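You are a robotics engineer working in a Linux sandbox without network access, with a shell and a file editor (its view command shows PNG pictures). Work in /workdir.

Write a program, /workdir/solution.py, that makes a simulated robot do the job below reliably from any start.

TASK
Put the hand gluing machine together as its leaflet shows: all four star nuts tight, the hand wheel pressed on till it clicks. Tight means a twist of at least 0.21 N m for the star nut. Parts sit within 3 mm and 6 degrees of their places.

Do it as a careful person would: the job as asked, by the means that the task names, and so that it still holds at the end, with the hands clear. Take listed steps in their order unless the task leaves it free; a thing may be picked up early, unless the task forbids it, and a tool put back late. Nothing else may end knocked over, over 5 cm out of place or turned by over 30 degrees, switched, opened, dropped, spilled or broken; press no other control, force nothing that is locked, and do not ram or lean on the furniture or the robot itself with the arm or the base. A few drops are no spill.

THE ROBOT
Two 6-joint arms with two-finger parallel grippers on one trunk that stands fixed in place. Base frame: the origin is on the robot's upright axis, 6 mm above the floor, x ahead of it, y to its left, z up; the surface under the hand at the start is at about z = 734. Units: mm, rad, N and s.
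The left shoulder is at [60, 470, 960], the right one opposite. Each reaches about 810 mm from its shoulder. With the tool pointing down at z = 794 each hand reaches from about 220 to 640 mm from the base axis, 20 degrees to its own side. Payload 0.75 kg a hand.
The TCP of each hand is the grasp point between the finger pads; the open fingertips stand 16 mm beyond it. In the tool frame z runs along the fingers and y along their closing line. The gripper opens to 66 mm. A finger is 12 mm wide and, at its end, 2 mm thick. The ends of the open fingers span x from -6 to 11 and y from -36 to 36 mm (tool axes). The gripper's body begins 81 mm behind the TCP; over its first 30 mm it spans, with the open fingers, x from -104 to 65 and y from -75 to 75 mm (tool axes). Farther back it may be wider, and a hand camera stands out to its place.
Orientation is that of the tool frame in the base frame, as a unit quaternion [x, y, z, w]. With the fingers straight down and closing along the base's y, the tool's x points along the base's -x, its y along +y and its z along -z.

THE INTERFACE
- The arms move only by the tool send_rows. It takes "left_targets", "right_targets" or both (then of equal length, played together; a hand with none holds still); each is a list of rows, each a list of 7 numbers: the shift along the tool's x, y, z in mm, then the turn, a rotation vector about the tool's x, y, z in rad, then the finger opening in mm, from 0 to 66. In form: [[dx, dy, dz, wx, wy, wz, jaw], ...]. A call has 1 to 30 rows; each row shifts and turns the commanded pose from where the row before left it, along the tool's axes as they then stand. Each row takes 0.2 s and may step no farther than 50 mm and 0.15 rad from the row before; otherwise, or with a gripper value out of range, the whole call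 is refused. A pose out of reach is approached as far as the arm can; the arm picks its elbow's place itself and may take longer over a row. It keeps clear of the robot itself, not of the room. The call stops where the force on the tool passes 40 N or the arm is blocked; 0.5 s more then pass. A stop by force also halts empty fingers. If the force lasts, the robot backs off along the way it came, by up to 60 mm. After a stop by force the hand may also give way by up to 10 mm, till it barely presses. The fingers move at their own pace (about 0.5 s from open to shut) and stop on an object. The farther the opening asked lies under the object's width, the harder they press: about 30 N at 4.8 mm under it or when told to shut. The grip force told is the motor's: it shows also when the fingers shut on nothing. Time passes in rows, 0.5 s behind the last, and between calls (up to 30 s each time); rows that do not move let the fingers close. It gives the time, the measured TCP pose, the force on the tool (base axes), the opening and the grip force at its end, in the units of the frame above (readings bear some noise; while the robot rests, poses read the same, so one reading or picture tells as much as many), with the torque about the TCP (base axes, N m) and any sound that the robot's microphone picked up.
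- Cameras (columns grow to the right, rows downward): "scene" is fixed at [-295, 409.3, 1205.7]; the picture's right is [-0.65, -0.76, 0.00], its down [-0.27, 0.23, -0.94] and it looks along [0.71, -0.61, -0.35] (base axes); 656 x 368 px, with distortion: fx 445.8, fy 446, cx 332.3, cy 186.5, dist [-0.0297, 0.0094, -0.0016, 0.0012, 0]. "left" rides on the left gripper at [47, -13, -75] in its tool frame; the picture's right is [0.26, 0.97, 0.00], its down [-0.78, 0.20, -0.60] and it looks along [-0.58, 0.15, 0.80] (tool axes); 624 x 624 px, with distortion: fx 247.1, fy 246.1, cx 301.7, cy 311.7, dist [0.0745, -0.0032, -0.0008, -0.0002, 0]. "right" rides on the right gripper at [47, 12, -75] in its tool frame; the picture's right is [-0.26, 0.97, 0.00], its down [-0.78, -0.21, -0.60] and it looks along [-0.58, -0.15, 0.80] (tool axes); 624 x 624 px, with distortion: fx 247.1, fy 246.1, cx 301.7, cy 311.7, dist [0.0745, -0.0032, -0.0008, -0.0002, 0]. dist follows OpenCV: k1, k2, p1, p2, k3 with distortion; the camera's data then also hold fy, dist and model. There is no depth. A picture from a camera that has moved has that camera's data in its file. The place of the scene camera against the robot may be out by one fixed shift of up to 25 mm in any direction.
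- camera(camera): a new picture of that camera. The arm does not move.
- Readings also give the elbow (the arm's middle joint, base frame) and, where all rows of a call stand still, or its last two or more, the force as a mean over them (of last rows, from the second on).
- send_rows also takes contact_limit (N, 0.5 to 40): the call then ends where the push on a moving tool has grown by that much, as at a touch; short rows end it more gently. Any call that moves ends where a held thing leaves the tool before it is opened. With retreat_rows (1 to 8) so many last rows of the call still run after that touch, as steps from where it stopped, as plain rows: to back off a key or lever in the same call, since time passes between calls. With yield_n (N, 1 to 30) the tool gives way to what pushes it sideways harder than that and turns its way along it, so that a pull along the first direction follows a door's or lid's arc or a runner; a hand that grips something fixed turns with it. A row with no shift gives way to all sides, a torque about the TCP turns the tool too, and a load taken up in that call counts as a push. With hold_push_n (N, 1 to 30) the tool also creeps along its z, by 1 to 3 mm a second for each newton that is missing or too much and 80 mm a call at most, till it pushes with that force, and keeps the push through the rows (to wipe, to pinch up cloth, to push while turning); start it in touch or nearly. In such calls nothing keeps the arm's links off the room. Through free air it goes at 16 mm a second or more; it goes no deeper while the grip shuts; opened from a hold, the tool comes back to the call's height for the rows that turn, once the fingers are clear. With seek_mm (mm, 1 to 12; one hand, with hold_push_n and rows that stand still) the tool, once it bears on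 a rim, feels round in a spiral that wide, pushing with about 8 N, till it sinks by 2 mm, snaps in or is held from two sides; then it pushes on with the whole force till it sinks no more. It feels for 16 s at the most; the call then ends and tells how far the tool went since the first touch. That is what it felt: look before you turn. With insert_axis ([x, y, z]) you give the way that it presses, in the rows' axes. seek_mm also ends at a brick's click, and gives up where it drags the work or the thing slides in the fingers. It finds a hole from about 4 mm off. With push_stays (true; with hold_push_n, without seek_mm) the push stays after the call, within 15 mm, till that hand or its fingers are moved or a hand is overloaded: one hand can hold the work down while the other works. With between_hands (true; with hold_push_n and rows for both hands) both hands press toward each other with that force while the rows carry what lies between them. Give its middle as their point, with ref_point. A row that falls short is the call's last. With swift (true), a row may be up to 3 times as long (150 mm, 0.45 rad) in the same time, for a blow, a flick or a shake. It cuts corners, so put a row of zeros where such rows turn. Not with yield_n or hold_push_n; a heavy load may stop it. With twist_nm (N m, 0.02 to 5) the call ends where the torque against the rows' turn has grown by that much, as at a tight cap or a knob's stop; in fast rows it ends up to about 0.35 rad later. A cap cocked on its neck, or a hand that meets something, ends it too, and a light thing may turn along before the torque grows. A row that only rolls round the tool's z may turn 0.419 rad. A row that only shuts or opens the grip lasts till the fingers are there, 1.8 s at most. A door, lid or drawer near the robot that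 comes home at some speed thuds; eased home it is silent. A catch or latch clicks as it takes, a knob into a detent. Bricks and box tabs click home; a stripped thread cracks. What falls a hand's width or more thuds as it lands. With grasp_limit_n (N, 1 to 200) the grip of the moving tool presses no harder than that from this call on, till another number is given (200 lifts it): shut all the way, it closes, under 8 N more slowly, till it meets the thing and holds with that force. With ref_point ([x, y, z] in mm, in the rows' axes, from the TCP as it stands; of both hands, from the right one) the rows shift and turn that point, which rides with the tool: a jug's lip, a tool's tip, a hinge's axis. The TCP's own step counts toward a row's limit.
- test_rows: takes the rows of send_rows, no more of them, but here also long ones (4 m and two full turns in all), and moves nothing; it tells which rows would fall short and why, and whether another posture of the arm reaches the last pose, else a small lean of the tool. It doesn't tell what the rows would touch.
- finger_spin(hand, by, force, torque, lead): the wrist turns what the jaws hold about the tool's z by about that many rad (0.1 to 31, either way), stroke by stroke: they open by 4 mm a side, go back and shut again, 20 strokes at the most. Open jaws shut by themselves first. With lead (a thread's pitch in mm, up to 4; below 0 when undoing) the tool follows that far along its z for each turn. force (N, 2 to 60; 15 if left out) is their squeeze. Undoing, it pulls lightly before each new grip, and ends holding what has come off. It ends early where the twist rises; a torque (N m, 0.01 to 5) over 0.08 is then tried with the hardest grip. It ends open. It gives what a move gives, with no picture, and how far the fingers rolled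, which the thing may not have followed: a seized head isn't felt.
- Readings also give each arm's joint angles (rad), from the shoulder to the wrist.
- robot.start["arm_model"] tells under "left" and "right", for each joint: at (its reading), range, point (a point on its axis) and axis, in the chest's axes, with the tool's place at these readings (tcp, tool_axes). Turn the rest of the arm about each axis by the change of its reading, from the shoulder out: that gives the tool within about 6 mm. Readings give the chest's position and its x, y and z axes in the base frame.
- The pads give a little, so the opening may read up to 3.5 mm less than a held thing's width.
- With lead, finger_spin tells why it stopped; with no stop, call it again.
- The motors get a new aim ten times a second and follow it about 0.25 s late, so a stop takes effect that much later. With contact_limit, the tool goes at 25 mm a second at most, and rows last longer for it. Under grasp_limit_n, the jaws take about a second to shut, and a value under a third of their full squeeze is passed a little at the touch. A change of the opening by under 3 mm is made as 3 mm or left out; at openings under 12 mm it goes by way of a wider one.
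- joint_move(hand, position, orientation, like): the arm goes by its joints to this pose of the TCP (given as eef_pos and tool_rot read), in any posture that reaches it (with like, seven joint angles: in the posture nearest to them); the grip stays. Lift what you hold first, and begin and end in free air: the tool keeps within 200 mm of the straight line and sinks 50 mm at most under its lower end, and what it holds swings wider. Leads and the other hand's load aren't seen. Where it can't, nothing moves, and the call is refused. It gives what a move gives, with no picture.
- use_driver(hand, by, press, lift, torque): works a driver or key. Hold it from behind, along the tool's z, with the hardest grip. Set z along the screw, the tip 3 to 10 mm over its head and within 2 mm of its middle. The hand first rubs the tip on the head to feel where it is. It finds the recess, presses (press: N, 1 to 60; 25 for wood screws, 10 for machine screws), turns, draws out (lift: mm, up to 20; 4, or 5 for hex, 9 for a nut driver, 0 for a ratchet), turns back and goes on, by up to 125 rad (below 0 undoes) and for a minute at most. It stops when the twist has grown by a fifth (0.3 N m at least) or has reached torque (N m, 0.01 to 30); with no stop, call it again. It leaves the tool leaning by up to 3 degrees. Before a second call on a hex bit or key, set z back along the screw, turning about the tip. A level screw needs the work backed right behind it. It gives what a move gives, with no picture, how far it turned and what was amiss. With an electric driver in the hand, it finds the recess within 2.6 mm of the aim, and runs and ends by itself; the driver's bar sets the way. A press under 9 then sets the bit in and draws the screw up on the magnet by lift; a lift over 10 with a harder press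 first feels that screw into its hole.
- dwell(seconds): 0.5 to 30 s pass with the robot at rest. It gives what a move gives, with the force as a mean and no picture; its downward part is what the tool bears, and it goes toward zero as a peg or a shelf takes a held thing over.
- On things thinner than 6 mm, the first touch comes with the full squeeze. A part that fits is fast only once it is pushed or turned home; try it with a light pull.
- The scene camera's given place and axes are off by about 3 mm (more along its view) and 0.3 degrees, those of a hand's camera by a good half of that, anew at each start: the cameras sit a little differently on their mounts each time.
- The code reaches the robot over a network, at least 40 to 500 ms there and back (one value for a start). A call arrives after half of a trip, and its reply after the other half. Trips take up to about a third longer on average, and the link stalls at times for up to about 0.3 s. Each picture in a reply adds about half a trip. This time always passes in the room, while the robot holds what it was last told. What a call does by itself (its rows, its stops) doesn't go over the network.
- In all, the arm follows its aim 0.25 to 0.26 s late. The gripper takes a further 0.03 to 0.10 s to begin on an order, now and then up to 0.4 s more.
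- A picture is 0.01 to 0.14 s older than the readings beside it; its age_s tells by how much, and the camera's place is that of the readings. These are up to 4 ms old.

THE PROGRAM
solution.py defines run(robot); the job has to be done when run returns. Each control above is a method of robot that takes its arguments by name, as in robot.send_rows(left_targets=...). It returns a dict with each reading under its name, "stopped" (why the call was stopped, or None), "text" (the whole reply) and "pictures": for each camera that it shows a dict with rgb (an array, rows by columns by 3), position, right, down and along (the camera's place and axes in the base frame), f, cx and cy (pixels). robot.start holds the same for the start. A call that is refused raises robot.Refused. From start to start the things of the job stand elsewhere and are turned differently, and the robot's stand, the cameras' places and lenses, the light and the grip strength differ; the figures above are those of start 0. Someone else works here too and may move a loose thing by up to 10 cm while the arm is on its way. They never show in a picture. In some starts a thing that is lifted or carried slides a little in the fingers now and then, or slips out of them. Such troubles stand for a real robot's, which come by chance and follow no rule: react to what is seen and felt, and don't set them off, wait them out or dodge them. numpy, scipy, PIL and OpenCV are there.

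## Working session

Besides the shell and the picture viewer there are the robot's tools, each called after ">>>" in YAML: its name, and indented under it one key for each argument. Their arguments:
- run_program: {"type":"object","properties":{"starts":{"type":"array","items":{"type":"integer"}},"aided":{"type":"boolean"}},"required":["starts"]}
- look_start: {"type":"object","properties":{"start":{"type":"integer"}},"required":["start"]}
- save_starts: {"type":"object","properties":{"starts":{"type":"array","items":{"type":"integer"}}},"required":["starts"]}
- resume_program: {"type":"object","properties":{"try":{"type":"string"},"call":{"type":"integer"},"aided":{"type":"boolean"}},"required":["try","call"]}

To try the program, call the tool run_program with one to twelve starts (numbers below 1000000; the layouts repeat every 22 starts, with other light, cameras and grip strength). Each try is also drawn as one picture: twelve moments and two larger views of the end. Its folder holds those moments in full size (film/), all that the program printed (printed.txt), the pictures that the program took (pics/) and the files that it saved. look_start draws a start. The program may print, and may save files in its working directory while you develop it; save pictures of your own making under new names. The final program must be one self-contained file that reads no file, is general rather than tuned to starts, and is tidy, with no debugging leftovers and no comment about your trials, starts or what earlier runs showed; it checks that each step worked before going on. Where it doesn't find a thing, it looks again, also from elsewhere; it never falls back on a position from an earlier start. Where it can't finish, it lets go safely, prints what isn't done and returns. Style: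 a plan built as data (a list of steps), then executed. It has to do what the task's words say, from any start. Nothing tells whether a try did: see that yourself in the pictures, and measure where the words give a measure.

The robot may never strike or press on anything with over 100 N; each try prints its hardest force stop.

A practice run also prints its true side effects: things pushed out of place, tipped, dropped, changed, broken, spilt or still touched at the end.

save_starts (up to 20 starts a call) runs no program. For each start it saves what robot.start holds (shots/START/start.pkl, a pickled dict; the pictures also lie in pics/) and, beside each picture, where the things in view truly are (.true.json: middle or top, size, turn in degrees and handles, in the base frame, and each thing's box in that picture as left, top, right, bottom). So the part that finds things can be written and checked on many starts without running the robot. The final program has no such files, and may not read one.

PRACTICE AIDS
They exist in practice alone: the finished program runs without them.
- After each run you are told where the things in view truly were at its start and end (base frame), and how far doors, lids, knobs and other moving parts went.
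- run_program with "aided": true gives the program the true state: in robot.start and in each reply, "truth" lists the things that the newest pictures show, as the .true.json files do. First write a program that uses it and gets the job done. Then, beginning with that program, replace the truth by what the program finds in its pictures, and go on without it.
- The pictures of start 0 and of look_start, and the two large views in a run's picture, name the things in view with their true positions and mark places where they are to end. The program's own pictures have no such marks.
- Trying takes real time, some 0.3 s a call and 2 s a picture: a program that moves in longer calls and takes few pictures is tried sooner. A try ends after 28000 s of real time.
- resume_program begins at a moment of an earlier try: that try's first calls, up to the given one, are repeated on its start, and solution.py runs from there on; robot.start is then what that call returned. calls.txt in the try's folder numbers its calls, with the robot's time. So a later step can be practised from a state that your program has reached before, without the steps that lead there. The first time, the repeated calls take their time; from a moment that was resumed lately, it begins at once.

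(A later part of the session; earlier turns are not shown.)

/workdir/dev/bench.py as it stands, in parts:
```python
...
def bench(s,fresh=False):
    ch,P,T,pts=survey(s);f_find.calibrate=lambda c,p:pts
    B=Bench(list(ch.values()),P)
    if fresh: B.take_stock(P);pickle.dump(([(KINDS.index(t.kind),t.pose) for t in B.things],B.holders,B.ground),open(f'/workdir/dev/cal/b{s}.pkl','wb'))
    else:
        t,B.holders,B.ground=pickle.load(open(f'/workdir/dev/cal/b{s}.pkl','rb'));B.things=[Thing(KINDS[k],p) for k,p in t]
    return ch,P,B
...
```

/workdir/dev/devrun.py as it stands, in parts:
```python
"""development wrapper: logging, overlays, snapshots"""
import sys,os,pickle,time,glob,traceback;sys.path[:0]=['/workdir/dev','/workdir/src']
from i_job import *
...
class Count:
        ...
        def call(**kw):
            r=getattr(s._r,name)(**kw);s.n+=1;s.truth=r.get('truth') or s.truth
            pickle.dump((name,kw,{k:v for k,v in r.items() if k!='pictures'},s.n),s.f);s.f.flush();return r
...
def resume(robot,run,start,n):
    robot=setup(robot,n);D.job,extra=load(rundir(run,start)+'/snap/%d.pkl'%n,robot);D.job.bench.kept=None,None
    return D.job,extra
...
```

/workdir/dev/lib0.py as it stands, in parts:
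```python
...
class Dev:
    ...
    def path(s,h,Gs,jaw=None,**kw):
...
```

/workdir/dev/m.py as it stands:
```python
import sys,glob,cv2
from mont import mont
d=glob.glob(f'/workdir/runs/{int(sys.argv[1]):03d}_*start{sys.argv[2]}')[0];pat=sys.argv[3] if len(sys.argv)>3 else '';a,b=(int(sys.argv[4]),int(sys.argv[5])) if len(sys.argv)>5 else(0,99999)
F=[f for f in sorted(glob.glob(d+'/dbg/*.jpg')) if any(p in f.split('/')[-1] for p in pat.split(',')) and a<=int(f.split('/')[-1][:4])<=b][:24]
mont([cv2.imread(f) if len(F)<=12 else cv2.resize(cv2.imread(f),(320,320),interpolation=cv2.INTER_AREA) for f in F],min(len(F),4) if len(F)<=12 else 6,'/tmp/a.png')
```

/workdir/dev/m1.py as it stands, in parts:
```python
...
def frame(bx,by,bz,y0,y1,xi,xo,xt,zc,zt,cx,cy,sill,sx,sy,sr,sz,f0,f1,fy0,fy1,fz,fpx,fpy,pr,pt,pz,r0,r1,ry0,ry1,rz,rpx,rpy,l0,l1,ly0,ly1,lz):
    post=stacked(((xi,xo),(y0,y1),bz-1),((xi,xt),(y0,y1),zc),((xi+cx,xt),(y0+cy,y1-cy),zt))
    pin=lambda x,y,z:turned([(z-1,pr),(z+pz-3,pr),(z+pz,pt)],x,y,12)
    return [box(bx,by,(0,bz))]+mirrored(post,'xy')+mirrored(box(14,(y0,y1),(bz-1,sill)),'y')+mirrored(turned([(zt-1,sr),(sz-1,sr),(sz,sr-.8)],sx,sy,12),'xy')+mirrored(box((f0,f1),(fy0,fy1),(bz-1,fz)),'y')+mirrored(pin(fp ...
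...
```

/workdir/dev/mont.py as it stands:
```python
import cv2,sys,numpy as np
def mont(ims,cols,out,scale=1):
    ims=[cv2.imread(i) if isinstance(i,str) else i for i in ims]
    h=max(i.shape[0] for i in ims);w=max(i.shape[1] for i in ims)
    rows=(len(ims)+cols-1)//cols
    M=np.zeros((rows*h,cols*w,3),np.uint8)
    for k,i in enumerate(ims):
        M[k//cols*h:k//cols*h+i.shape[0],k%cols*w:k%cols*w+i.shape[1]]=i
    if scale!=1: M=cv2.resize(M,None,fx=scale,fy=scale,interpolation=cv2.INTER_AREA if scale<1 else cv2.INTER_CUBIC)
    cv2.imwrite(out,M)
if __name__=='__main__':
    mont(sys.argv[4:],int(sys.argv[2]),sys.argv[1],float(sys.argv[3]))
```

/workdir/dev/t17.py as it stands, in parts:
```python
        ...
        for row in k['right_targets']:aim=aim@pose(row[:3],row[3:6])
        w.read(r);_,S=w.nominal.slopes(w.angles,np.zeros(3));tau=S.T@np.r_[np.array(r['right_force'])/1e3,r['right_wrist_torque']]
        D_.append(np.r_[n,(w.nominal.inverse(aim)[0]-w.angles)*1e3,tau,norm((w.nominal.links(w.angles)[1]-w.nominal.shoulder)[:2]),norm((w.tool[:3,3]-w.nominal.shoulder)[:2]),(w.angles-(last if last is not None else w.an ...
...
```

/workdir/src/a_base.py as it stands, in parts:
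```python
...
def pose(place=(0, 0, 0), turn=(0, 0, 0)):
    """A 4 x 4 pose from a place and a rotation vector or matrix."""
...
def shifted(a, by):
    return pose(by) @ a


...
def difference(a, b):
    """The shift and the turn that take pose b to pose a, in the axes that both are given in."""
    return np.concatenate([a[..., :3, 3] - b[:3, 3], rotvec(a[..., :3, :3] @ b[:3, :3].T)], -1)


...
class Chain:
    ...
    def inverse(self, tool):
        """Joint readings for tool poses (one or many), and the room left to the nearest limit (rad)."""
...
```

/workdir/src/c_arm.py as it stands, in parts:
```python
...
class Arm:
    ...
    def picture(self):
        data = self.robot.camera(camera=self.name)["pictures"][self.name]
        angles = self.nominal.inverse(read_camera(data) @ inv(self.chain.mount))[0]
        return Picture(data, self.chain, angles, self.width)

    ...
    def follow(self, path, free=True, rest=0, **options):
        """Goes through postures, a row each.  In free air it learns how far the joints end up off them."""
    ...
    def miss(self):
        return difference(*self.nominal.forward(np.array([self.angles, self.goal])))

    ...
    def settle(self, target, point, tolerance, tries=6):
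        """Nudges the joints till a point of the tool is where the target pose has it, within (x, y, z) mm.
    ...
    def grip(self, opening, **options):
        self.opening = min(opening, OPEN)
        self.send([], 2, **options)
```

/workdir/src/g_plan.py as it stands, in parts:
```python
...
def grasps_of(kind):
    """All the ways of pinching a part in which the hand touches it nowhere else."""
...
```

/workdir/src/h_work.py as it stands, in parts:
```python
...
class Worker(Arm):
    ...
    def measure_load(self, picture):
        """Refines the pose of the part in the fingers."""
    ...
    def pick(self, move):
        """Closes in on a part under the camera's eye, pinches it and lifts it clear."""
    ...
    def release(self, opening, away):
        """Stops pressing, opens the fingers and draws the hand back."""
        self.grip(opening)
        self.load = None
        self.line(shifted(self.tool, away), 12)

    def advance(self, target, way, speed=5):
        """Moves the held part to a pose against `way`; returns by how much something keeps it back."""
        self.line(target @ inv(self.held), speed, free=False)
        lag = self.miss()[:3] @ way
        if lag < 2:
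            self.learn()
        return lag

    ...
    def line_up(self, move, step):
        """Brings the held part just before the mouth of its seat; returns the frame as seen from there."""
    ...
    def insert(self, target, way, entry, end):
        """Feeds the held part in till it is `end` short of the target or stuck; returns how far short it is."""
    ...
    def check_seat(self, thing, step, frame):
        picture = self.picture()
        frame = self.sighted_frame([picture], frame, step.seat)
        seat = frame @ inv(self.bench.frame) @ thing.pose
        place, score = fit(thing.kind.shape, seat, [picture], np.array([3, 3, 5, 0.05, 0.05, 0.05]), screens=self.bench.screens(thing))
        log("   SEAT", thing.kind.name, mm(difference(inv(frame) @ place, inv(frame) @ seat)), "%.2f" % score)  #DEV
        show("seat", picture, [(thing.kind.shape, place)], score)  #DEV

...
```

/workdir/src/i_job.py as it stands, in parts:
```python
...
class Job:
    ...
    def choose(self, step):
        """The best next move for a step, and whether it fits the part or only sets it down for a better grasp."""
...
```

```bash
cd /workdir; grep -v "settle\| > " runs/018_start2/log.txt | cut -c1-150; cd dev; python m.py 18 2
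```

```text
 531    measure star nut [0.2 0.2 0.3 0.  0.  0.4] 0.86
 533    measure star nut [-0.   0.2 -0.3  0.  -0.  -0.1] 0.84
 536    gripped 28.8 29 [ 0.8  0.6 -0.1  0.1 -0.1 -0.1]
 538    in hand [ 0.2 -0.  -0.7  0.   0.2  0. ] 0.83
 541    in hand [ 0.   0.1 -0.2 -0.  -0.1  0.1] 0.86
 541    frame [ 0.4 -0.4 -0.5  0.  -0.  -0. ] 0.82
 545    in hand [ 0.  -0.   0.1  0.1  0.1  0. ] 0.85
 545    frame [-0.2  0.1 -0.2  0.1 -0.1  0. ] 0.80
 549 h 13 1.7195359263616865 [ 0.7 -1.3 14.7 -0.  -0.  -0.2]
 550 h 10 -0.0037954969063775934 [-0.2 -0.3 10.   0.2  0.1  0.2]
 551 h 7 1.779985438818244 [ 0.   0.2  8.8 -0.  -0.  -0.2]
 552 h 4 4.555485466551886 [ 0.4  0.1  8.6 -0.  -0.2  0. ]
 552 SNAP
 553    in hand [ 0.1 -0.   0.  -0.  -0.2  0.1] 0.86
 554 turn h 8.15 [0.4 0.3] q5 2.92 lag 9.4 T [-0.15, 0.12, 0.07] w 28.8 33.5 
 554 SNAP
 567 regrip h 6.20 [-1.2  0.6] q5 -2.46 lag 1.9 T [-0.04, 0.03, -0.01] w 27.8 32.4 
 568 turn h 5.99 [-0.3  1.6] q5 -1.43 lag 12.6 T [-0.2, 0.18, 0.07] w 27.8 33.4 
 569 turn h 5.82 [0.6 1.2] q5 -0.38 lag 11.1 T [-0.25, 0.07, 0.04] w 27.8 33.1 
 570 turn h 5.72 [ 0.8 -0. ] q5 0.68 lag 8.1 T [0.07, -0.11, 0.06] w 27.6 33.3 
 571 turn h 5.45 [ 0.1 -0.8] q5 1.72 lag 10.2 T [-0.14, 0.01, 0.05] w 27.6 33.1 
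 572 turn h 5.09 [-0.8 -0.4] q5 2.77 lag 11.4 T [-0.19, -0.4, 0.05] w 27.6 33.1 
 572 SNAP
 585 regrip h 4.73 [-0.8  0.5] q5 -2.61 lag 1.6 T [-0.03, -0.23, -0.01] w 28.8 32.8 
 586 turn h 4.34 [-0.2  0.8] q5 -1.58 lag 10.0 T [-0.08, -0.03, 0.07] w 28.8 33.4 
 587 turn h 4.26 [0.5 0.5] q5 -0.52 lag 2.5 T [0.08, 0.43, 0.04] w 28.8 33.0 
 588 turn h 4.27 [0.5 0.4] q5 0.53 lag 5.7 T [-0.01, 0.05, 0.07] w 28.8 33.1 
 589 turn h 3.84 [ 0.3 -0. ] q5 1.57 lag 7.1 T [0.0, -0.33, 0.02] w 28.8 33.1 
 590 turn h 3.31 [-0.3 -0.2] q5 2.62 lag 7.2 T [-0.22, -0.14, 0.06] w 28.8 32.9 
 590 SNAP
 597 regrip h 3.59 [-0.3  0.3] q5 -2.76 lag -0.1 T [-0.08, 0.12, 0.01] w 28.3 32.9 
 598 turn h 2.98 [ 0.1 -0. ] q5 -1.72 lag 10.1 T [-0.31, 0.42, 0.04] w 27.8 33.1 
 599 turn h 2.77 [-0.   0.2] q5 -0.67 lag 10.8 T [-0.11, -0.12, 0.03] w 27.8 33.2 
 600 turn h 2.85 [0.  0.4] q5 0.37 lag 12.1 T [-0.28, -0.11, 0.04] w 27.6 33.0 
 601 turn h 2.65 [0.2 0.4] q5 1.43 lag 8.7 T [-0.23, 0.4, 0.04] w 27.6 32.6 
 602 turn h 2.23 [0.4 0.4] q5 2.47 lag 8.0 T [-0.09, -0.14, 0.05] w 27.6 33.1 
 602 SNAP
 610 regrip h 2.64 [0.7 0.2] q5 -2.46 lag 3.5 T [0.03, 0.04, -0.02] w 27.6 33.0 
 611 turn h 2.34 [ 0.2 -0.6] q5 -1.43 lag 16.3 T [-0.17, 0.5, 0.05] w 27.6 32.9 
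 612 turn h 1.86 [-0.4 -0.5] q5 -0.37 lag 14.2 T [-0.29, 0.2, 0.08] w 27.6 32.8 
 613 turn h 1.66 [-0.7  0.1] q5 0.67 lag 14.1 T [-0.22, -0.04, 0.04] w 27.6 33.0 
 614 turn h 1.52 [0.  1.1] q5 1.73 lag 12.3 T [-0.09, 0.11, 0.03] w 27.6 33.5 
 615 turn h 1.54 [0.7 1.2] q5 2.77 lag 12.3 T [-0.33, 0.16, 0.06] w 27.6 32.8 
 615 SNAP
 624 regrip h 1.52 [0.2 0.1] q5 -2.61 lag 1.3 T [-0.09, 0.15, 0.04] w 28.8 33.4 
 625 turn h 1.32 [ 0.3 -0.1] q5 -1.57 lag 8.7 T [-0.16, 0.11, 0.05] w 28.8 32.9 
 626 turn h 1.03 [0.2 0. ] q5 -0.51 lag 1.4 T [0.02, 0.23, 0.03] w 28.8 33.2 
 627 turn h 0.56 [-0.4  0.5] q5 0.53 lag 4.0 T [-0.4, 0.21, 0.01] w 28.8 32.9 
 628 turn h 0.36 [-0.1  0.6] q5 1.58 lag 4.9 T [-0.21, 0.4, 0.01] w 28.8 33.3 
 629 turn h 0.12 [0.5 0.4] q5 2.62 lag 7.1 T [-0.23, -0.15, 0.06] w 28.8 32.8 
 629 SNAP
 641 regrip h -0.42 [-0.5  0.1] q5 -2.76 lag 0.0 T [-0.06, -0.16, 0.01] w 27.6 33.2 
 642 turn h -0.77 [-0.3  0.4] q5 -1.72 lag 9.2 T [0.0, -0.01, 0.07] w 27.6 33.2 
 643 turn h -1.16 [-0.2  0.4] q5 -0.68 lag 12.2 T [-0.05, 0.38, 0.08] w 27.6 32.9 
 644 turn h -1.34 [-0.2  0.1] q5 0.37 lag 18.3 T [-0.19, -0.23, 0.05] w 27.6 33.0 
 645 turn h -1.66 [ 0.1 -0.1] q5 1.43 lag 5.8 T [0.01, -0.38, 0.05] w 27.6 32.7 
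 646 turn h -1.61 [-0.  -0.1] q5 2.48 lag 7.7 T [-0.12, -0.07, 0.06] w 27.6 32.2 
 646 SNAP
 657 regrip h -1.97 [-0.5  0.4] q5 -2.46 lag 1.0 T [-0.08, 0.17, -0.03] w 27.8 33.5 
 658 turn h -2.56 [0.3 0.5] q5 -1.41 lag 4.7 T [0.08, -0.32, -0.02] w 27.6 32.7 
 659 turn h -2.82 [0.5 0.2] q5 -0.38 lag 15.1 T [-0.39, 0.04, 0.07] w 27.6 32.7 
 660 turn h -3.03 [ 0.4 -0.1] q5 0.68 lag 4.2 T [-0.23, 0.24, 0.04] w 27.6 32.9 
 661 turn h -3.54 [ 0.  -0.1] q5 1.73 lag 6.3 T [-0.16, 0.12, 0.06] w 27.6 32.5 
 662 turn h -3.84 [-0.2  0. ] q5 2.78 lag 7.8 T [-0.21, -0.01, 0.01] w 27.6 33.2 
 662 SNAP
 671 regrip h -3.93 [0.4 0.3] q5 -2.60 lag -1.6 T [-0.15, -0.06, 0.0] w 28.8 32.8 
 672 turn h -4.53 [ 2.1 -3.9] q5 -1.63 lag 65.7 T [0.08, -0.41, 0.82] w 27.6 33.4 
```

View /tmp/a.png

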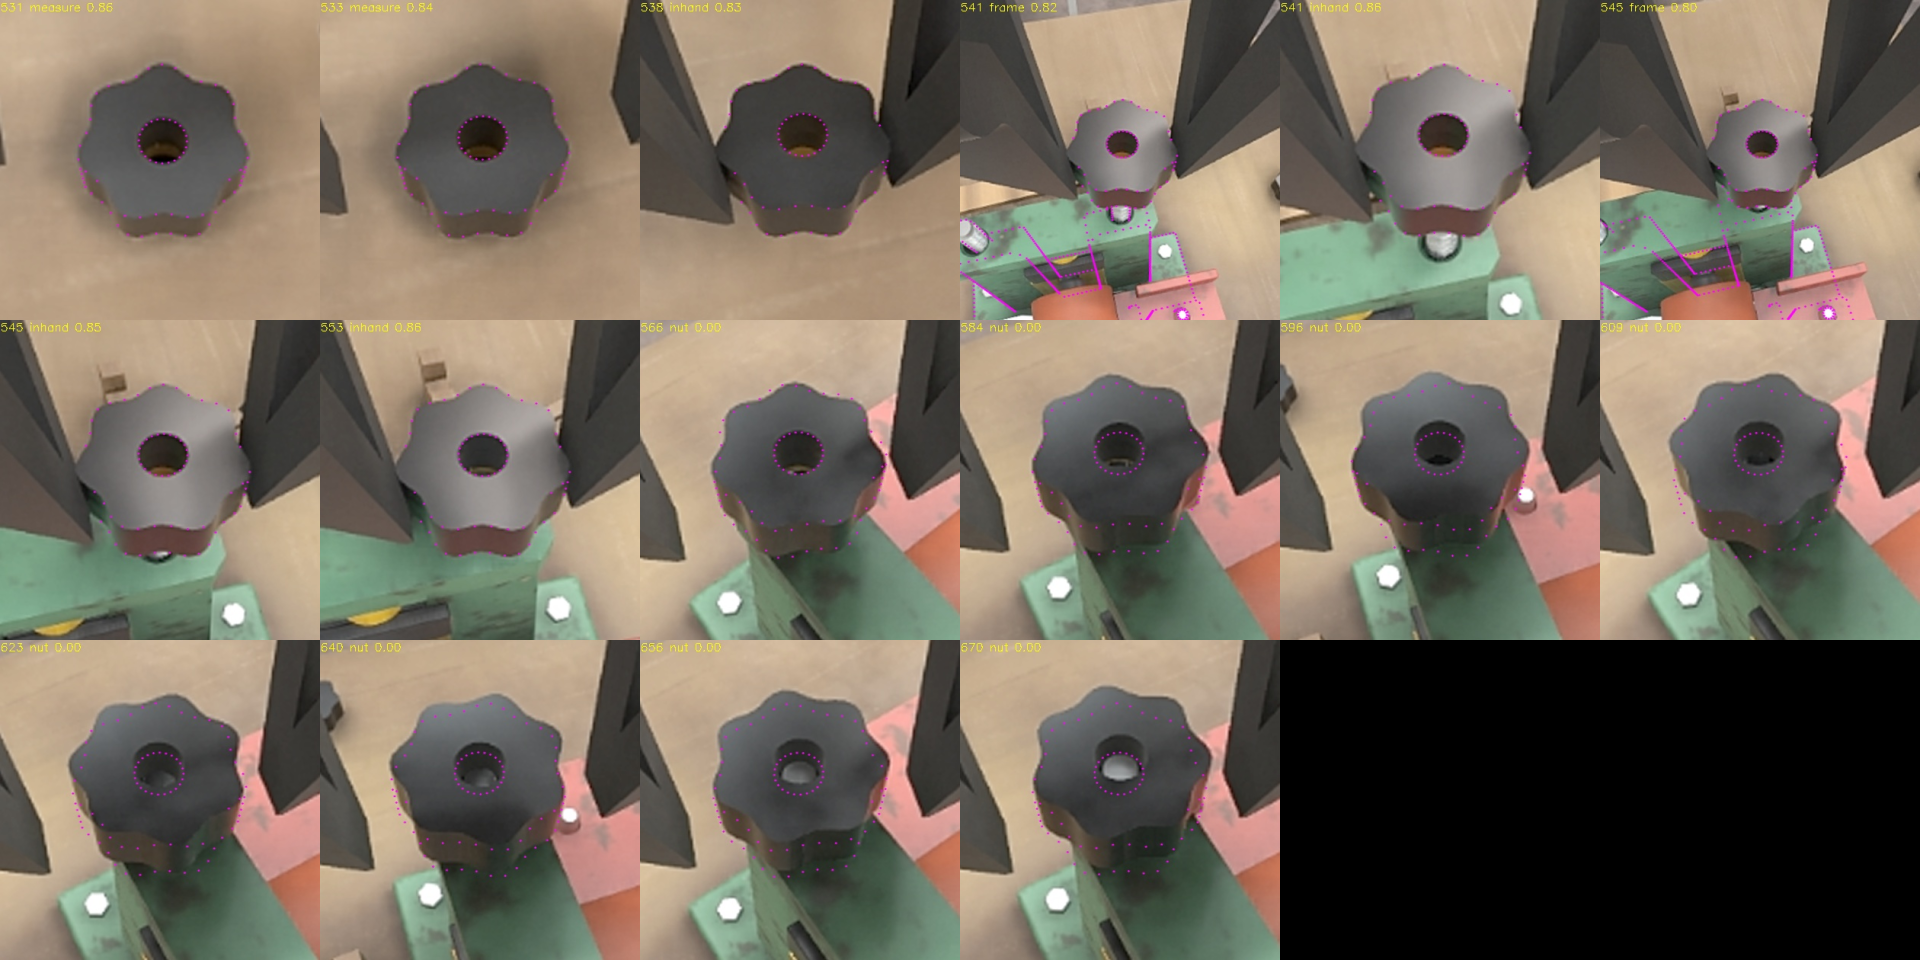

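```bash
cd /workdir && cat > solution.py <<'E'
import sys; sys.path[:0]=['/workdir/dev']
from devrun import *
def run(robot):
    J,_=resume(robot,17,2,528);st=PLAN[19]
    move,final=J.choose(st);w=J.call(move.chain);log(inv(J.bench.frame)@move.target@grasps_of(WHEEL).tools[move.grasp]);w.pick(move);frame=w.line_up(move,st)
    target=frame@inv(J.bench.frame)@move.target;way=frame[:3,:3]@st.way
    H=lambda:mm(difference(inv(frame)@w.tool@w.held,inv(frame)@target))
    w.settle(shifted(target,25*way)@inv(w.held),w.held[:3,3],(.6,2,.6))
    for h in(20,16,12,8,4,0,-4,-8,-12,-17,-22,-28,-34):
        lag=w.advance(shifted(target,h*way),way,20);log('h',h,lag,H(),w.reply['right_wrist_torque'])
        if h in(8,-8,-22) or w.heard: w.measure_load(w.picture())
        if w.heard:break
    w.follow([w.angles],free=False);th=w.load;th.pose=move.target;th.fitted=True;J.bench.things.append(th)
    w.release(66,30*Z);w.check_seat(th,st,frame)
    st=PLAN[16]
    move,final=J.choose(st);w=J.call(move.chain);w.pick(move);frame=w.line_up(move,st)
    target=frame@inv(J.bench.frame)@move.target
    w.insert(target,Z,14.5,8.6)
    def tool(a,h):return shifted(target,h*Z)@pose(turn=a*Z)@inv(w.held)
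    def rep(t):log(t,'h %.2f'%H()[2],H()[:2],'q5 %.3f lag %.1f'%(w.angles[5],w.miss()[5]*1e3),'T',w.reply['right_wrist_torque'],'w',w.width,w.reply['right_grasp_force'],w.heard,'t',w.reply['t'],'done %.2f'%done)
    a=done=0
    for stroke in range(12):
        d=np.arange(1,15)*np.pi/7.7;q=w.chain.inverse(np.array([tool(a-x,8.6-(done+x)*.2-2) for x in d]))[0];n=np.argmax(np.r_[(abs(q[:,5])>2.95)|(abs(np.diff(np.r_[w.angles[5],q[:,5]]))>1),True]);q0=w.angles[5]
        try:
            if n:w.follow(q[:n],free=False,twist_nm=.15)
        except Trouble as e:log(e)
        a-=w.angles[5]-q0;done+=w.angles[5]-q0;rep('turn')
        if w.adrift:break
        h=8.6-done*.2;w.follow([w.angles],free=False);w.grip(42)
        q=w.chain.inverse(np.array([tool(a+x,h) for x in np.arange(1,15)*np.pi/7]))[0];n=np.argmax(np.r_[(abs(q[:,5])>2.9)&(np.arange(14)>2),True])
        w.follow(q[:n]);a+=n*np.pi/7;rep('back')
        try:w.grip(0,grasp_limit_n=10)
        except Trouble as e:log(e);w.adrift=False
        rep('regrip')
    w.grip(0,grasp_limit_n=200);rep('hard')
    for i in range(25):
        w.follow([w.goal+[0,0,0,0,0,.03]],free=False);rep('slow')
E
```

```text
(no output)
```

>>> resume_program:
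  try: "017_start2"
  call: 528
  aided: true

```text
start 2: the program ran to its end; ended at 1092 s after 141 calls; force stops 0; side effects: hg nut11 is still touched; picture: runs/019_start2/film.png
truly, at the start (base frame, mm): small glue trough middle [271.0, -253.0, 756.0], turned -100.0 degrees; steel glue roller middle [486.0, -395.0, 765.0], turned 94.0 degrees; rubber top roller middle [478.0, -467.0, 765.0], turned 94.0 degrees; bearing block middle [437.0, -115.0, 758.0], turned -88.0 degrees; bearing block middle [574.0, -135.0, 758.0], turned -112.0 degrees; pressure pad middle [358.0, 95.0, 752.0], turned 119.0 degrees; rubber spring middle [485.0, -86.0, 746.0], turned 158.0 degrees; bridge bar middle [541.0, 2.0, 743.0], turned 117.0 degrees; bearing block middle [557.0, -83.0, 758.0], turned -81.0 degrees; bearing block middle [444.0, -5.0, 758.0], turned -75.0 degrees; pressure pad middle [373.0, -118.0, 752.0], turned 156.0 degrees; rubber spring middle [578.0, -313.0, 746.0], turned -14.0 degrees; bridge bar middle [548.0, 123.0, 743.0], turned 134.0 degrees; feed plate middle [303.0, -3.0, 759.0], turned -1.0 degrees; stripper comb middle [505.0, -591.0, 759.0], turned -6.0 degrees; star nut middle [523.0, -277.0, 747.0], turned 55.0 degrees
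truly, at the end (base frame, mm): small glue trough middle [428.0, -254.0, 768.0], turned 90.0 degrees; steel glue roller middle [429.0, -264.0, 797.0], turned -179.0 degrees; rubber top roller middle [428.0, -253.0, 838.0], turned 1.0 degrees; bearing block middle [429.0, -337.0, 825.0], turned 90.0 degrees; bearing block middle [427.0, -169.0, 825.0], turned 91.0 degrees; pressure pad middle [428.0, -337.0, 859.0], turned -89.0 degrees; rubber spring middle [428.0, -336.0, 871.0], turned -131.0 degrees; bridge bar middle [428.0, -169.0, 885.0], turned 90.0 degrees; bearing block middle [427.0, -169.0, 784.0], turned 91.0 degrees; pressure pad middle [427.0, -169.0, 859.0], turned 90.0 degrees; rubber spring middle [426.0, -169.0, 871.0], turned -72.0 degrees; bridge bar middle [430.0, -336.0, 885.0], turned -89.0 degrees; feed plate middle [379.0, -253.0, 820.0], turned -90.0 degrees; stripper comb middle [477.0, -252.0, 820.0], turned 91.0 degrees; star nut middle [296.0, -72.0, 747.0], turned 155.0 degrees; star nut middle [244.0, -381.0, 747.0], turned -78.0 degrees
```

```bash
cd /workdir; grep -v "settle" runs/019_start2/log.txt | sed '/SEAT/q' | tail -n +14| cut -c1-170;  grep -v "settle\| > " runs/019_start2/log.txt | sed '1,/SEAT/d' | cut -c1-220; cd dev; python m.py 19 2
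```

```text
 538       > 6 [-1.7 -0.7 -3.1 -3.4  8.   7.2] F [-0.6  1.1 -5.1] w 55.0 
 539    in hand [ 0.   0.  -0.3  0.5  0.1 -0.1] 0.89
 540       > 7 [ 0.1 -2.9  0.8 -1.9  0.5 -4.9] F [-5.1  0.3 -1.2] w 55.0 
 541       > 6 [ 1.3  0.4  2.2  3.2 -2.4 -1.3] F [ 1.6 -0.3  2.3] w 55.0 
 542    in hand [ 0.1 -0.  -0.1  0.1  0.   0.1] 0.85
 542    frame [-0.  -0.8  1.2  0.  -0.1  0.1] 0.76
 543       > 1 [ 0.3  0.9 -0.7  1.9  1.4 -0.2] F [-0.1 -0.4  2.4] w 55.0 
 544       > 1 [-0.7 -0.2 -1.7 -5.7  5.2  2.8] F [ 5.  -0.9 -4. ] w 55.0 
 545       > 3 [-1.4 -0.5 -1.7  1.4  1.1 -1.4] F [ 7.4 -0.8 -3.3] w 55.0 
 546    in hand [ 0.  -0.  -0.   0.1 -0.  -0. ] 0.81
 546    frame [ 0.   0.1 -0.6  0.1  0.  -0. ] 0.73
 547       > 1 [-1.1  0.6 -0.9  1.7  6.3  0.6] F [ 4.6  0.6 -3.5] w 55.0 
 548       > 1 [-0.1  0.5  0.   0.4  0.3  0.4] F [ 4.8 -0.6 -3.2] w 55.0 
 549       > 1 [-0.6 -1.7 -0.   0.5 -3.6 -3.6] F [-4.9 -0.3 -0.6] w 55.0 
 549 h 20 1.7282926519570896 [ -0.6 -21.7   0.    0.   -0.2  -0.2] [0.06, 0.06, 0.05]
 550       > 2 [ 0.8 -0.6  1.5 -4.3 -6.3  4.8] F [-5.1 -0.5 -1.7] w 55.0 
 550 h 16 0.5990741242502647 [  1.  -16.6   1.6  -0.2  -0.4   0.3] [-0.04, -0.07, -0.02]
 551       > 2 [-0.1 -0.   1.  -3.1  2.3 -3.8] F [-4.  -1.1  0.5] w 55.0 
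 551 h 12 0.039362292049146895 [ -0.1 -12.1   1.   -0.2   0.1  -0.2] [-0.05, 0.02, 0.02]
 552       > 1 [-0.3 -0.   0.3  3.6  2.8 -0.5] F [-4.5 -1.4  0.8] w 55.0 
 552 h 8 0.007033212757900749 [-0.4 -8.   0.3  0.2  0.2 -0. ] [0.0, 0.04, 0.04]
 553    in hand [ 0.   0.  -0.  -0.1  0.  -0.1] 0.80
 554       > 1 [ 0.7  1.3  0.2  0.6 -3.   4. ] F [ 4.1 -1.  -2.1] w 55.0 
 554 h 4 -1.3045165147395548 [ 0.8 -2.7  0.2  0.  -0.2  0.2] [0.07, 0.11, 0.03]
 555       > 1 [ 0.1 -0.9 -0.1  0.7  0.9 -0.4] F [ 3.9  0.1 -2.6] w 55.0 
 555 h 0 0.893185695393575 [ 0.1 -0.9 -0.1  0.   0.1 -0. ] [0.04, 0.1, 0.1]
 556       > 2 [ 0.1 -3.8 -0.4 -1.3  3.  -4.9] F [ 0.4 -3.9 -1.7] w 55.0 
 556 h -4 3.7793591920423446 [ 0.   0.2 -0.4 -0.1  0.2 -0.3] [0.06, 0.12, 0.05]
 557       > 1 [ 1.  -7.  -0.1 -3.9 -2.4 -4. ] F [-4.5 -8.5  1.4] w 55.0 
 557 h -8 7.030429399332614 [ 1.   0.9 -0.1 -0.2 -0.1 -0.2] [0.03, 0.18, 0.16]
 558    in hand [-0.  -0.   0.   0.1 -0.   0. ] 0.79
 559       > 1 [  1.4 -10.7  -0.  -11.4  -2.   -6.5] F [ -6.6 -12.4   7.8] w 55.0 
 559 h -12 10.760381835832936 [ 1.4  1.   0.  -0.7 -0.1 -0.4] [0.08, 0.18, 0.17]
 560       > 2 [  1.6 -15.6  -0.2 -16.6  -1.2  -9.2] F [-10.1 -17.5  10.7] w 55.0 
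 560 h -17 15.609869202782175 [ 1.5  1.  -0.2 -1.  -0.1 -0.5] [0.04, 0.22, 0.2]
 561       > 2 [  1.8 -20.4  -0.2 -19.3  -0.7 -13.8] F [-11.3 -21.7  14.1] w 55.0 
 561 h -22 20.451601722406544 [ 1.7  1.1 -0.2 -1.1 -0.  -0.8] [-0.11, 0.3, 0.21]
 562    in hand [ 0.   0.  -0.1 -0.  -1.2 -0.1] 0.81
 563       > 3 [  1.8 -24.5  -0.5 -24.4   0.5  -7. ] F [-13.7 -26.3  13.9] w 55.0 ['heard: snap']
 563 h -28 24.55639278725815 [ 1.6  2.9 -0.4 -1.4  0.1 -0.4] [-0.12, 0.38, 0.23]
 564    in hand [ 0.7 -0.  -1.1 -0.1 -1.3 -0.5] 0.78
 565       > 1 [-0.2  0.  -0.1 -0.   0.9  1.2] F [ 0.6 -2.  -1. ] w 55.0 
 567       > 5 [ 1.9  1.1 -1.8  1.7 -1.3 -2.7] F [-1.4 -0.6 -4.3] w 66.0 
 568    frame [ 0.2  0.3 -0.8 -0.1  0.1 -0.1] 0.72
 568    SEAT hand wheel [ 0.8  1.3  1.3  0.1 -0.2  0.3] 0.72
 571    measure star nut [ 0.1  0.4  0.4 -0.   0.   0.5] 0.87
 573    measure star nut [ 0.  -0.1 -0.1 -0.  -0.  -0.1] 0.87
 577    gripped 28.8 29 [ 0.7  0.3 -0.2  0.1  0.1  0.2]
 579    in hand [-0.2 -0.  -0.3  0.  -0.1 -0. ] 0.84
 582    in hand [-0.   0.  -0.1  0.  -0.  -0. ] 0.89
 582    frame [ 0.  -0.3 -0.8  0.1 -0.   0. ] 0.79
 586    in hand [-0.   0.   0.1 -0.  -0.  -0. ] 0.84
 586    frame [ 0.2  0.   0.3  0.   0.  -0. ] 0.82
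 592     insert aim 11.4 at 13.6 [-0.   1.3 13.6  0.  -0.   0.1]
 593     insert aim 6.6 at 8.4 [-0.3  0.5  8.4  0.   0.2  0.1]
 594 turn h 8.11 [0.2 0.4] q5 2.691 lag 10.2 T [-0.08, 0.15, 0.05] w 28.5 33.3  t 897.2 done 0.81
 598 back h 5.51 [0.2 0.7] q5 -2.687 lag 0.0 T [-0.08, 0.14, 0.01] w 42.3 0.0  t 910.2 done 0.81
 599 regrip h 5.02 [-0.2  0.3] q5 -2.690 lag 3.5 T [-0.05, 0.06, 0.05] w 29.0 9.1  t 912.0 done 0.81
 601 turn h 4.32 [0.1 0.7] q5 2.604 lag 9.7 T [0.01, 0.05, 0.03] w 28.5 8.1  t 921.2 done 6.10
 605 back h 6.74 [ 0.  -0.8] q5 -2.768 lag 0.0 T [-0.04, 0.09, -0.05] w 42.3 0.0  t 934.2 done 6.10
 606 regrip h 6.26 [-0.2  0.3] q5 -2.780 lag 9.8 T [-0.03, 0.17, 0.01] w 29.0 8.7  t 936.4 done 6.10
 608 turn h 5.32 [0.  0.4] q5 2.911 lag 15.4 T [-0.07, 0.14, 0.03] w 28.8 8.6  t 946.1 done 11.79
 612 back h 6.16 [ 0.4 -0.4] q5 -2.485 lag 0.0 T [-0.08, 0.04, 0.04] w 41.9 0.1  t 959.5 done 11.79
 613 regrip h 6.16 [0.3 0.1] q5 -2.484 lag 0.5 T [0.08, 0.06, -0.02] w 29.0 9.0  t 961.5 done 11.79
 615 turn h 4.95 [1.1 0.7] q5 2.820 lag 9.9 T [0.0, 0.09, 0.0] w 28.5 8.2  t 970.6 done 17.10
 619 back h 6.26 [ 1.4 -0.1] q5 -2.546 lag 0.0 T [0.0, -0.11, 0.01] w 41.6 0.0  t 983.6 done 17.10
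 620 regrip h 6.26 [1.2 0.1] q5 -2.550 lag 4.4 T [0.1, -0.18, 0.02] w 28.5 9.2  t 985.7 done 17.10
 622 turn h 3.42 [0.4 1. ] q5 2.728 lag 15.7 T [-0.08, 0.1, 0.0] w 28.5 8.9  t 994.7 done 22.37
 626 back h 3.39 [-0.5  1.1] q5 -2.670 lag 0.0 T [-0.06, 0.04, 0.01] w 42.6 0.1  t 1007.7 done 22.37
 627 regrip h 2.72 [-0.7  0.3] q5 -2.673 lag 3.8 T [-0.09, 0.03, 0.02] w 29.2 9.2  t 1009.6 done 22.37
 629 turn h 1.73 [-0.3  0.1] q5 2.634 lag 6.2 T [-0.1, 0.06, 0.04] w 29.2 9.4  t 1018.7 done 27.68
 633 back h 2.14 [-0.2 -0.5] q5 -2.742 lag 0.0 T [-0.02, 0.06, 0.0] w 42.3 0.0  t 1031.6 done 27.68
 634 regrip h 1.96 [-0.2  0.2] q5 -2.742 lag 3.8 T [0.05, -0.06, -0.04] w 28.1 7.9  t 1033.7 done 27.68
 636 turn h 0.98 [-0.2  0.4] q5 2.547 lag 12.8 T [0.03, 0.21, 0.02] w 28.1 8.3  t 1043.5 done 32.97
 640 back h 1.93 [-0.1 -0.1] q5 -2.826 lag 0.0 T [0.0, 0.08, -0.02] w 42.1 0.0  t 1057.0 done 32.97
 641 regrip h 1.93 [-0.1  0.2] q5 -2.838 lag 9.4 T [0.01, 0.11, 0.03] w 29.4 9.8  t 1058.8 done 32.97
 643 the right arm was stopped: stopped in row 10 (right hand): the torque grew by the amount asked; the commanded pose is now the measured one
 643 turn h 0.41 [0.2 1.6] q5 2.447 lag 0.0 T [-0.07, 0.07, -0.09] w 28.8 9.5 ['stopped in row 10 (right hand): the torque grew by the amount asked; the commanded pose is now the measured one'] t 1069.5 done 38.26
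 644 hard h 0.41 [0.3 1.5] q5 2.444 lag 3.0 T [-0.1, 0.03, -0.08] w 28.3 32.3  t 1070.6 done 38.26
 645 slow h 0.41 [0.3 1.5] q5 2.444 lag 33.0 T [-0.02, 0.24, 0.17] w 28.3 31.9  t 1071.4 done 38.26
 646 slow h 0.44 [0.4 1.6] q5 2.470 lag 37.6 T [0.4, 0.11, 0.33] w 28.3 32.0  t 1072.3 done 38.26
 647 slow h 0.42 [0.3 1.5] q5 2.492 lag 47.2 T [-0.22, -0.04, 0.36] w 28.3 32.5  t 1073.1 done 38.26
 648 slow h 0.43 [0.4 1.5] q5 2.519 lag 49.2 T [-0.01, -0.26, 0.36] w 28.3 31.9  t 1074.0 done 38.26
 649 slow h 0.51 [0.4 1.5] q5 2.546 lag 52.4 T [-0.04, -0.23, 0.43] w 28.3 32.1  t 1074.8 done 38.26
 650 slow h 0.52 [0.4 1.5] q5 2.574 lag 53.1 T [0.02, -0.1, 0.46] w 28.3 32.5  t 1075.6 done 38.26
 651 slow h 0.53 [0.4 1.5] q5 2.601 lag 57.0 T [0.01, -0.12, 0.54] w 28.3 31.6  t 1076.5 done 38.26
 652 slow h 0.51 [0.3 1.4] q5 2.629 lag 59.0 T [0.1, 0.21, 0.6] w 28.3 32.4  t 1077.3 done 38.26
 653 slow h 0.50 [0.4 1.4] q5 2.652 lag 66.7 T [0.06, 0.21, 0.62] w 28.3 32.4  t 1078.2 done 38.26
 654 slow h 0.51 [0.6 1.5] q5 2.682 lag 66.4 T [0.01, 0.23, 0.65] w 28.3 33.5  t 1079.0 done 38.26
 655 slow h 0.54 [1.1 1.7] q5 2.717 lag 61.3 T [0.01, 0.2, 0.63] w 28.5 32.5  t 1079.8 done 38.26
 656 slow h 0.54 [1.4 1.9] q5 2.748 lag 61.1 T [0.04, 0.24, 0.57] w 28.5 32.9  t 1080.8 done 38.26
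 657 slow h 0.65 [2.1 2. ] q5 2.787 lag 52.1 T [-0.19, 0.05, 0.48] w 28.3 32.6  t 1081.6 done 38.26
 658 slow h 0.63 [2.1 2. ] q5 2.802 lag 66.2 T [-0.06, 0.09, 0.7] w 28.3 32.6  t 1082.5 done 38.26
 659 slow h 0.63 [2.3 2. ] q5 2.831 lag 67.8 T [-0.02, 0.18, 0.73] w 28.3 32.3  t 1083.3 done 38.26
 660 slow h 0.64 [2.4 2.1] q5 2.857 lag 72.2 T [0.14, 0.3, 0.73] w 28.3 32.7  t 1084.2 done 38.26
 661 slow h 0.65 [2.5 1.9] q5 2.891 lag 69.5 T [0.4, -0.02, 0.79] w 28.3 33.0  t 1085.0 done 38.26
 662 slow h 0.63 [2.5 1.8] q5 2.915 lag 75.5 T [0.2, 0.35, 0.82] w 28.3 33.1  t 1085.8 done 38.26
 663 slow h 0.66 [2.5 1.8] q5 2.932 lag 88.8 T [-0.08, 0.18, 0.88] w 28.3 32.7  t 1086.7 done 38.26
 664 slow h 0.57 [2.6 1.6] q5 2.963 lag 87.2 T [-0.04, 0.04, 0.93] w 28.3 32.7  t 1087.5 done 38.26
 665 slow h 0.56 [2.6 1.6] q5 2.970 lag 110.2 T [0.03, 0.09, 0.9] w 28.3 32.6  t 1088.3 done 38.26
 666 slow h 0.56 [2.6 1.6] q5 2.973 lag 136.4 T [-0.37, -0.13, 0.79] w 28.3 33.0  t 1089.2 done 38.26
 667 slow h 0.57 [2.6 1.6] q5 2.978 lag 162.8 T [-0.44, -0.16, 0.69] w 28.3 32.9  t 1090.0 done 38.26
 668 slow h 0.57 [2.6 1.6] q5 2.980 lag 189.8 T [-0.29, -0.14, 0.68] w 28.3 32.4  t 1090.9 done 38.26
 669 slow h 0.57 [2.6 1.6] q5 2.984 lag 215.9 T [-0.25, -0.16, 0.68] w 28.3 33.2  t 1091.7 done 38.26
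```

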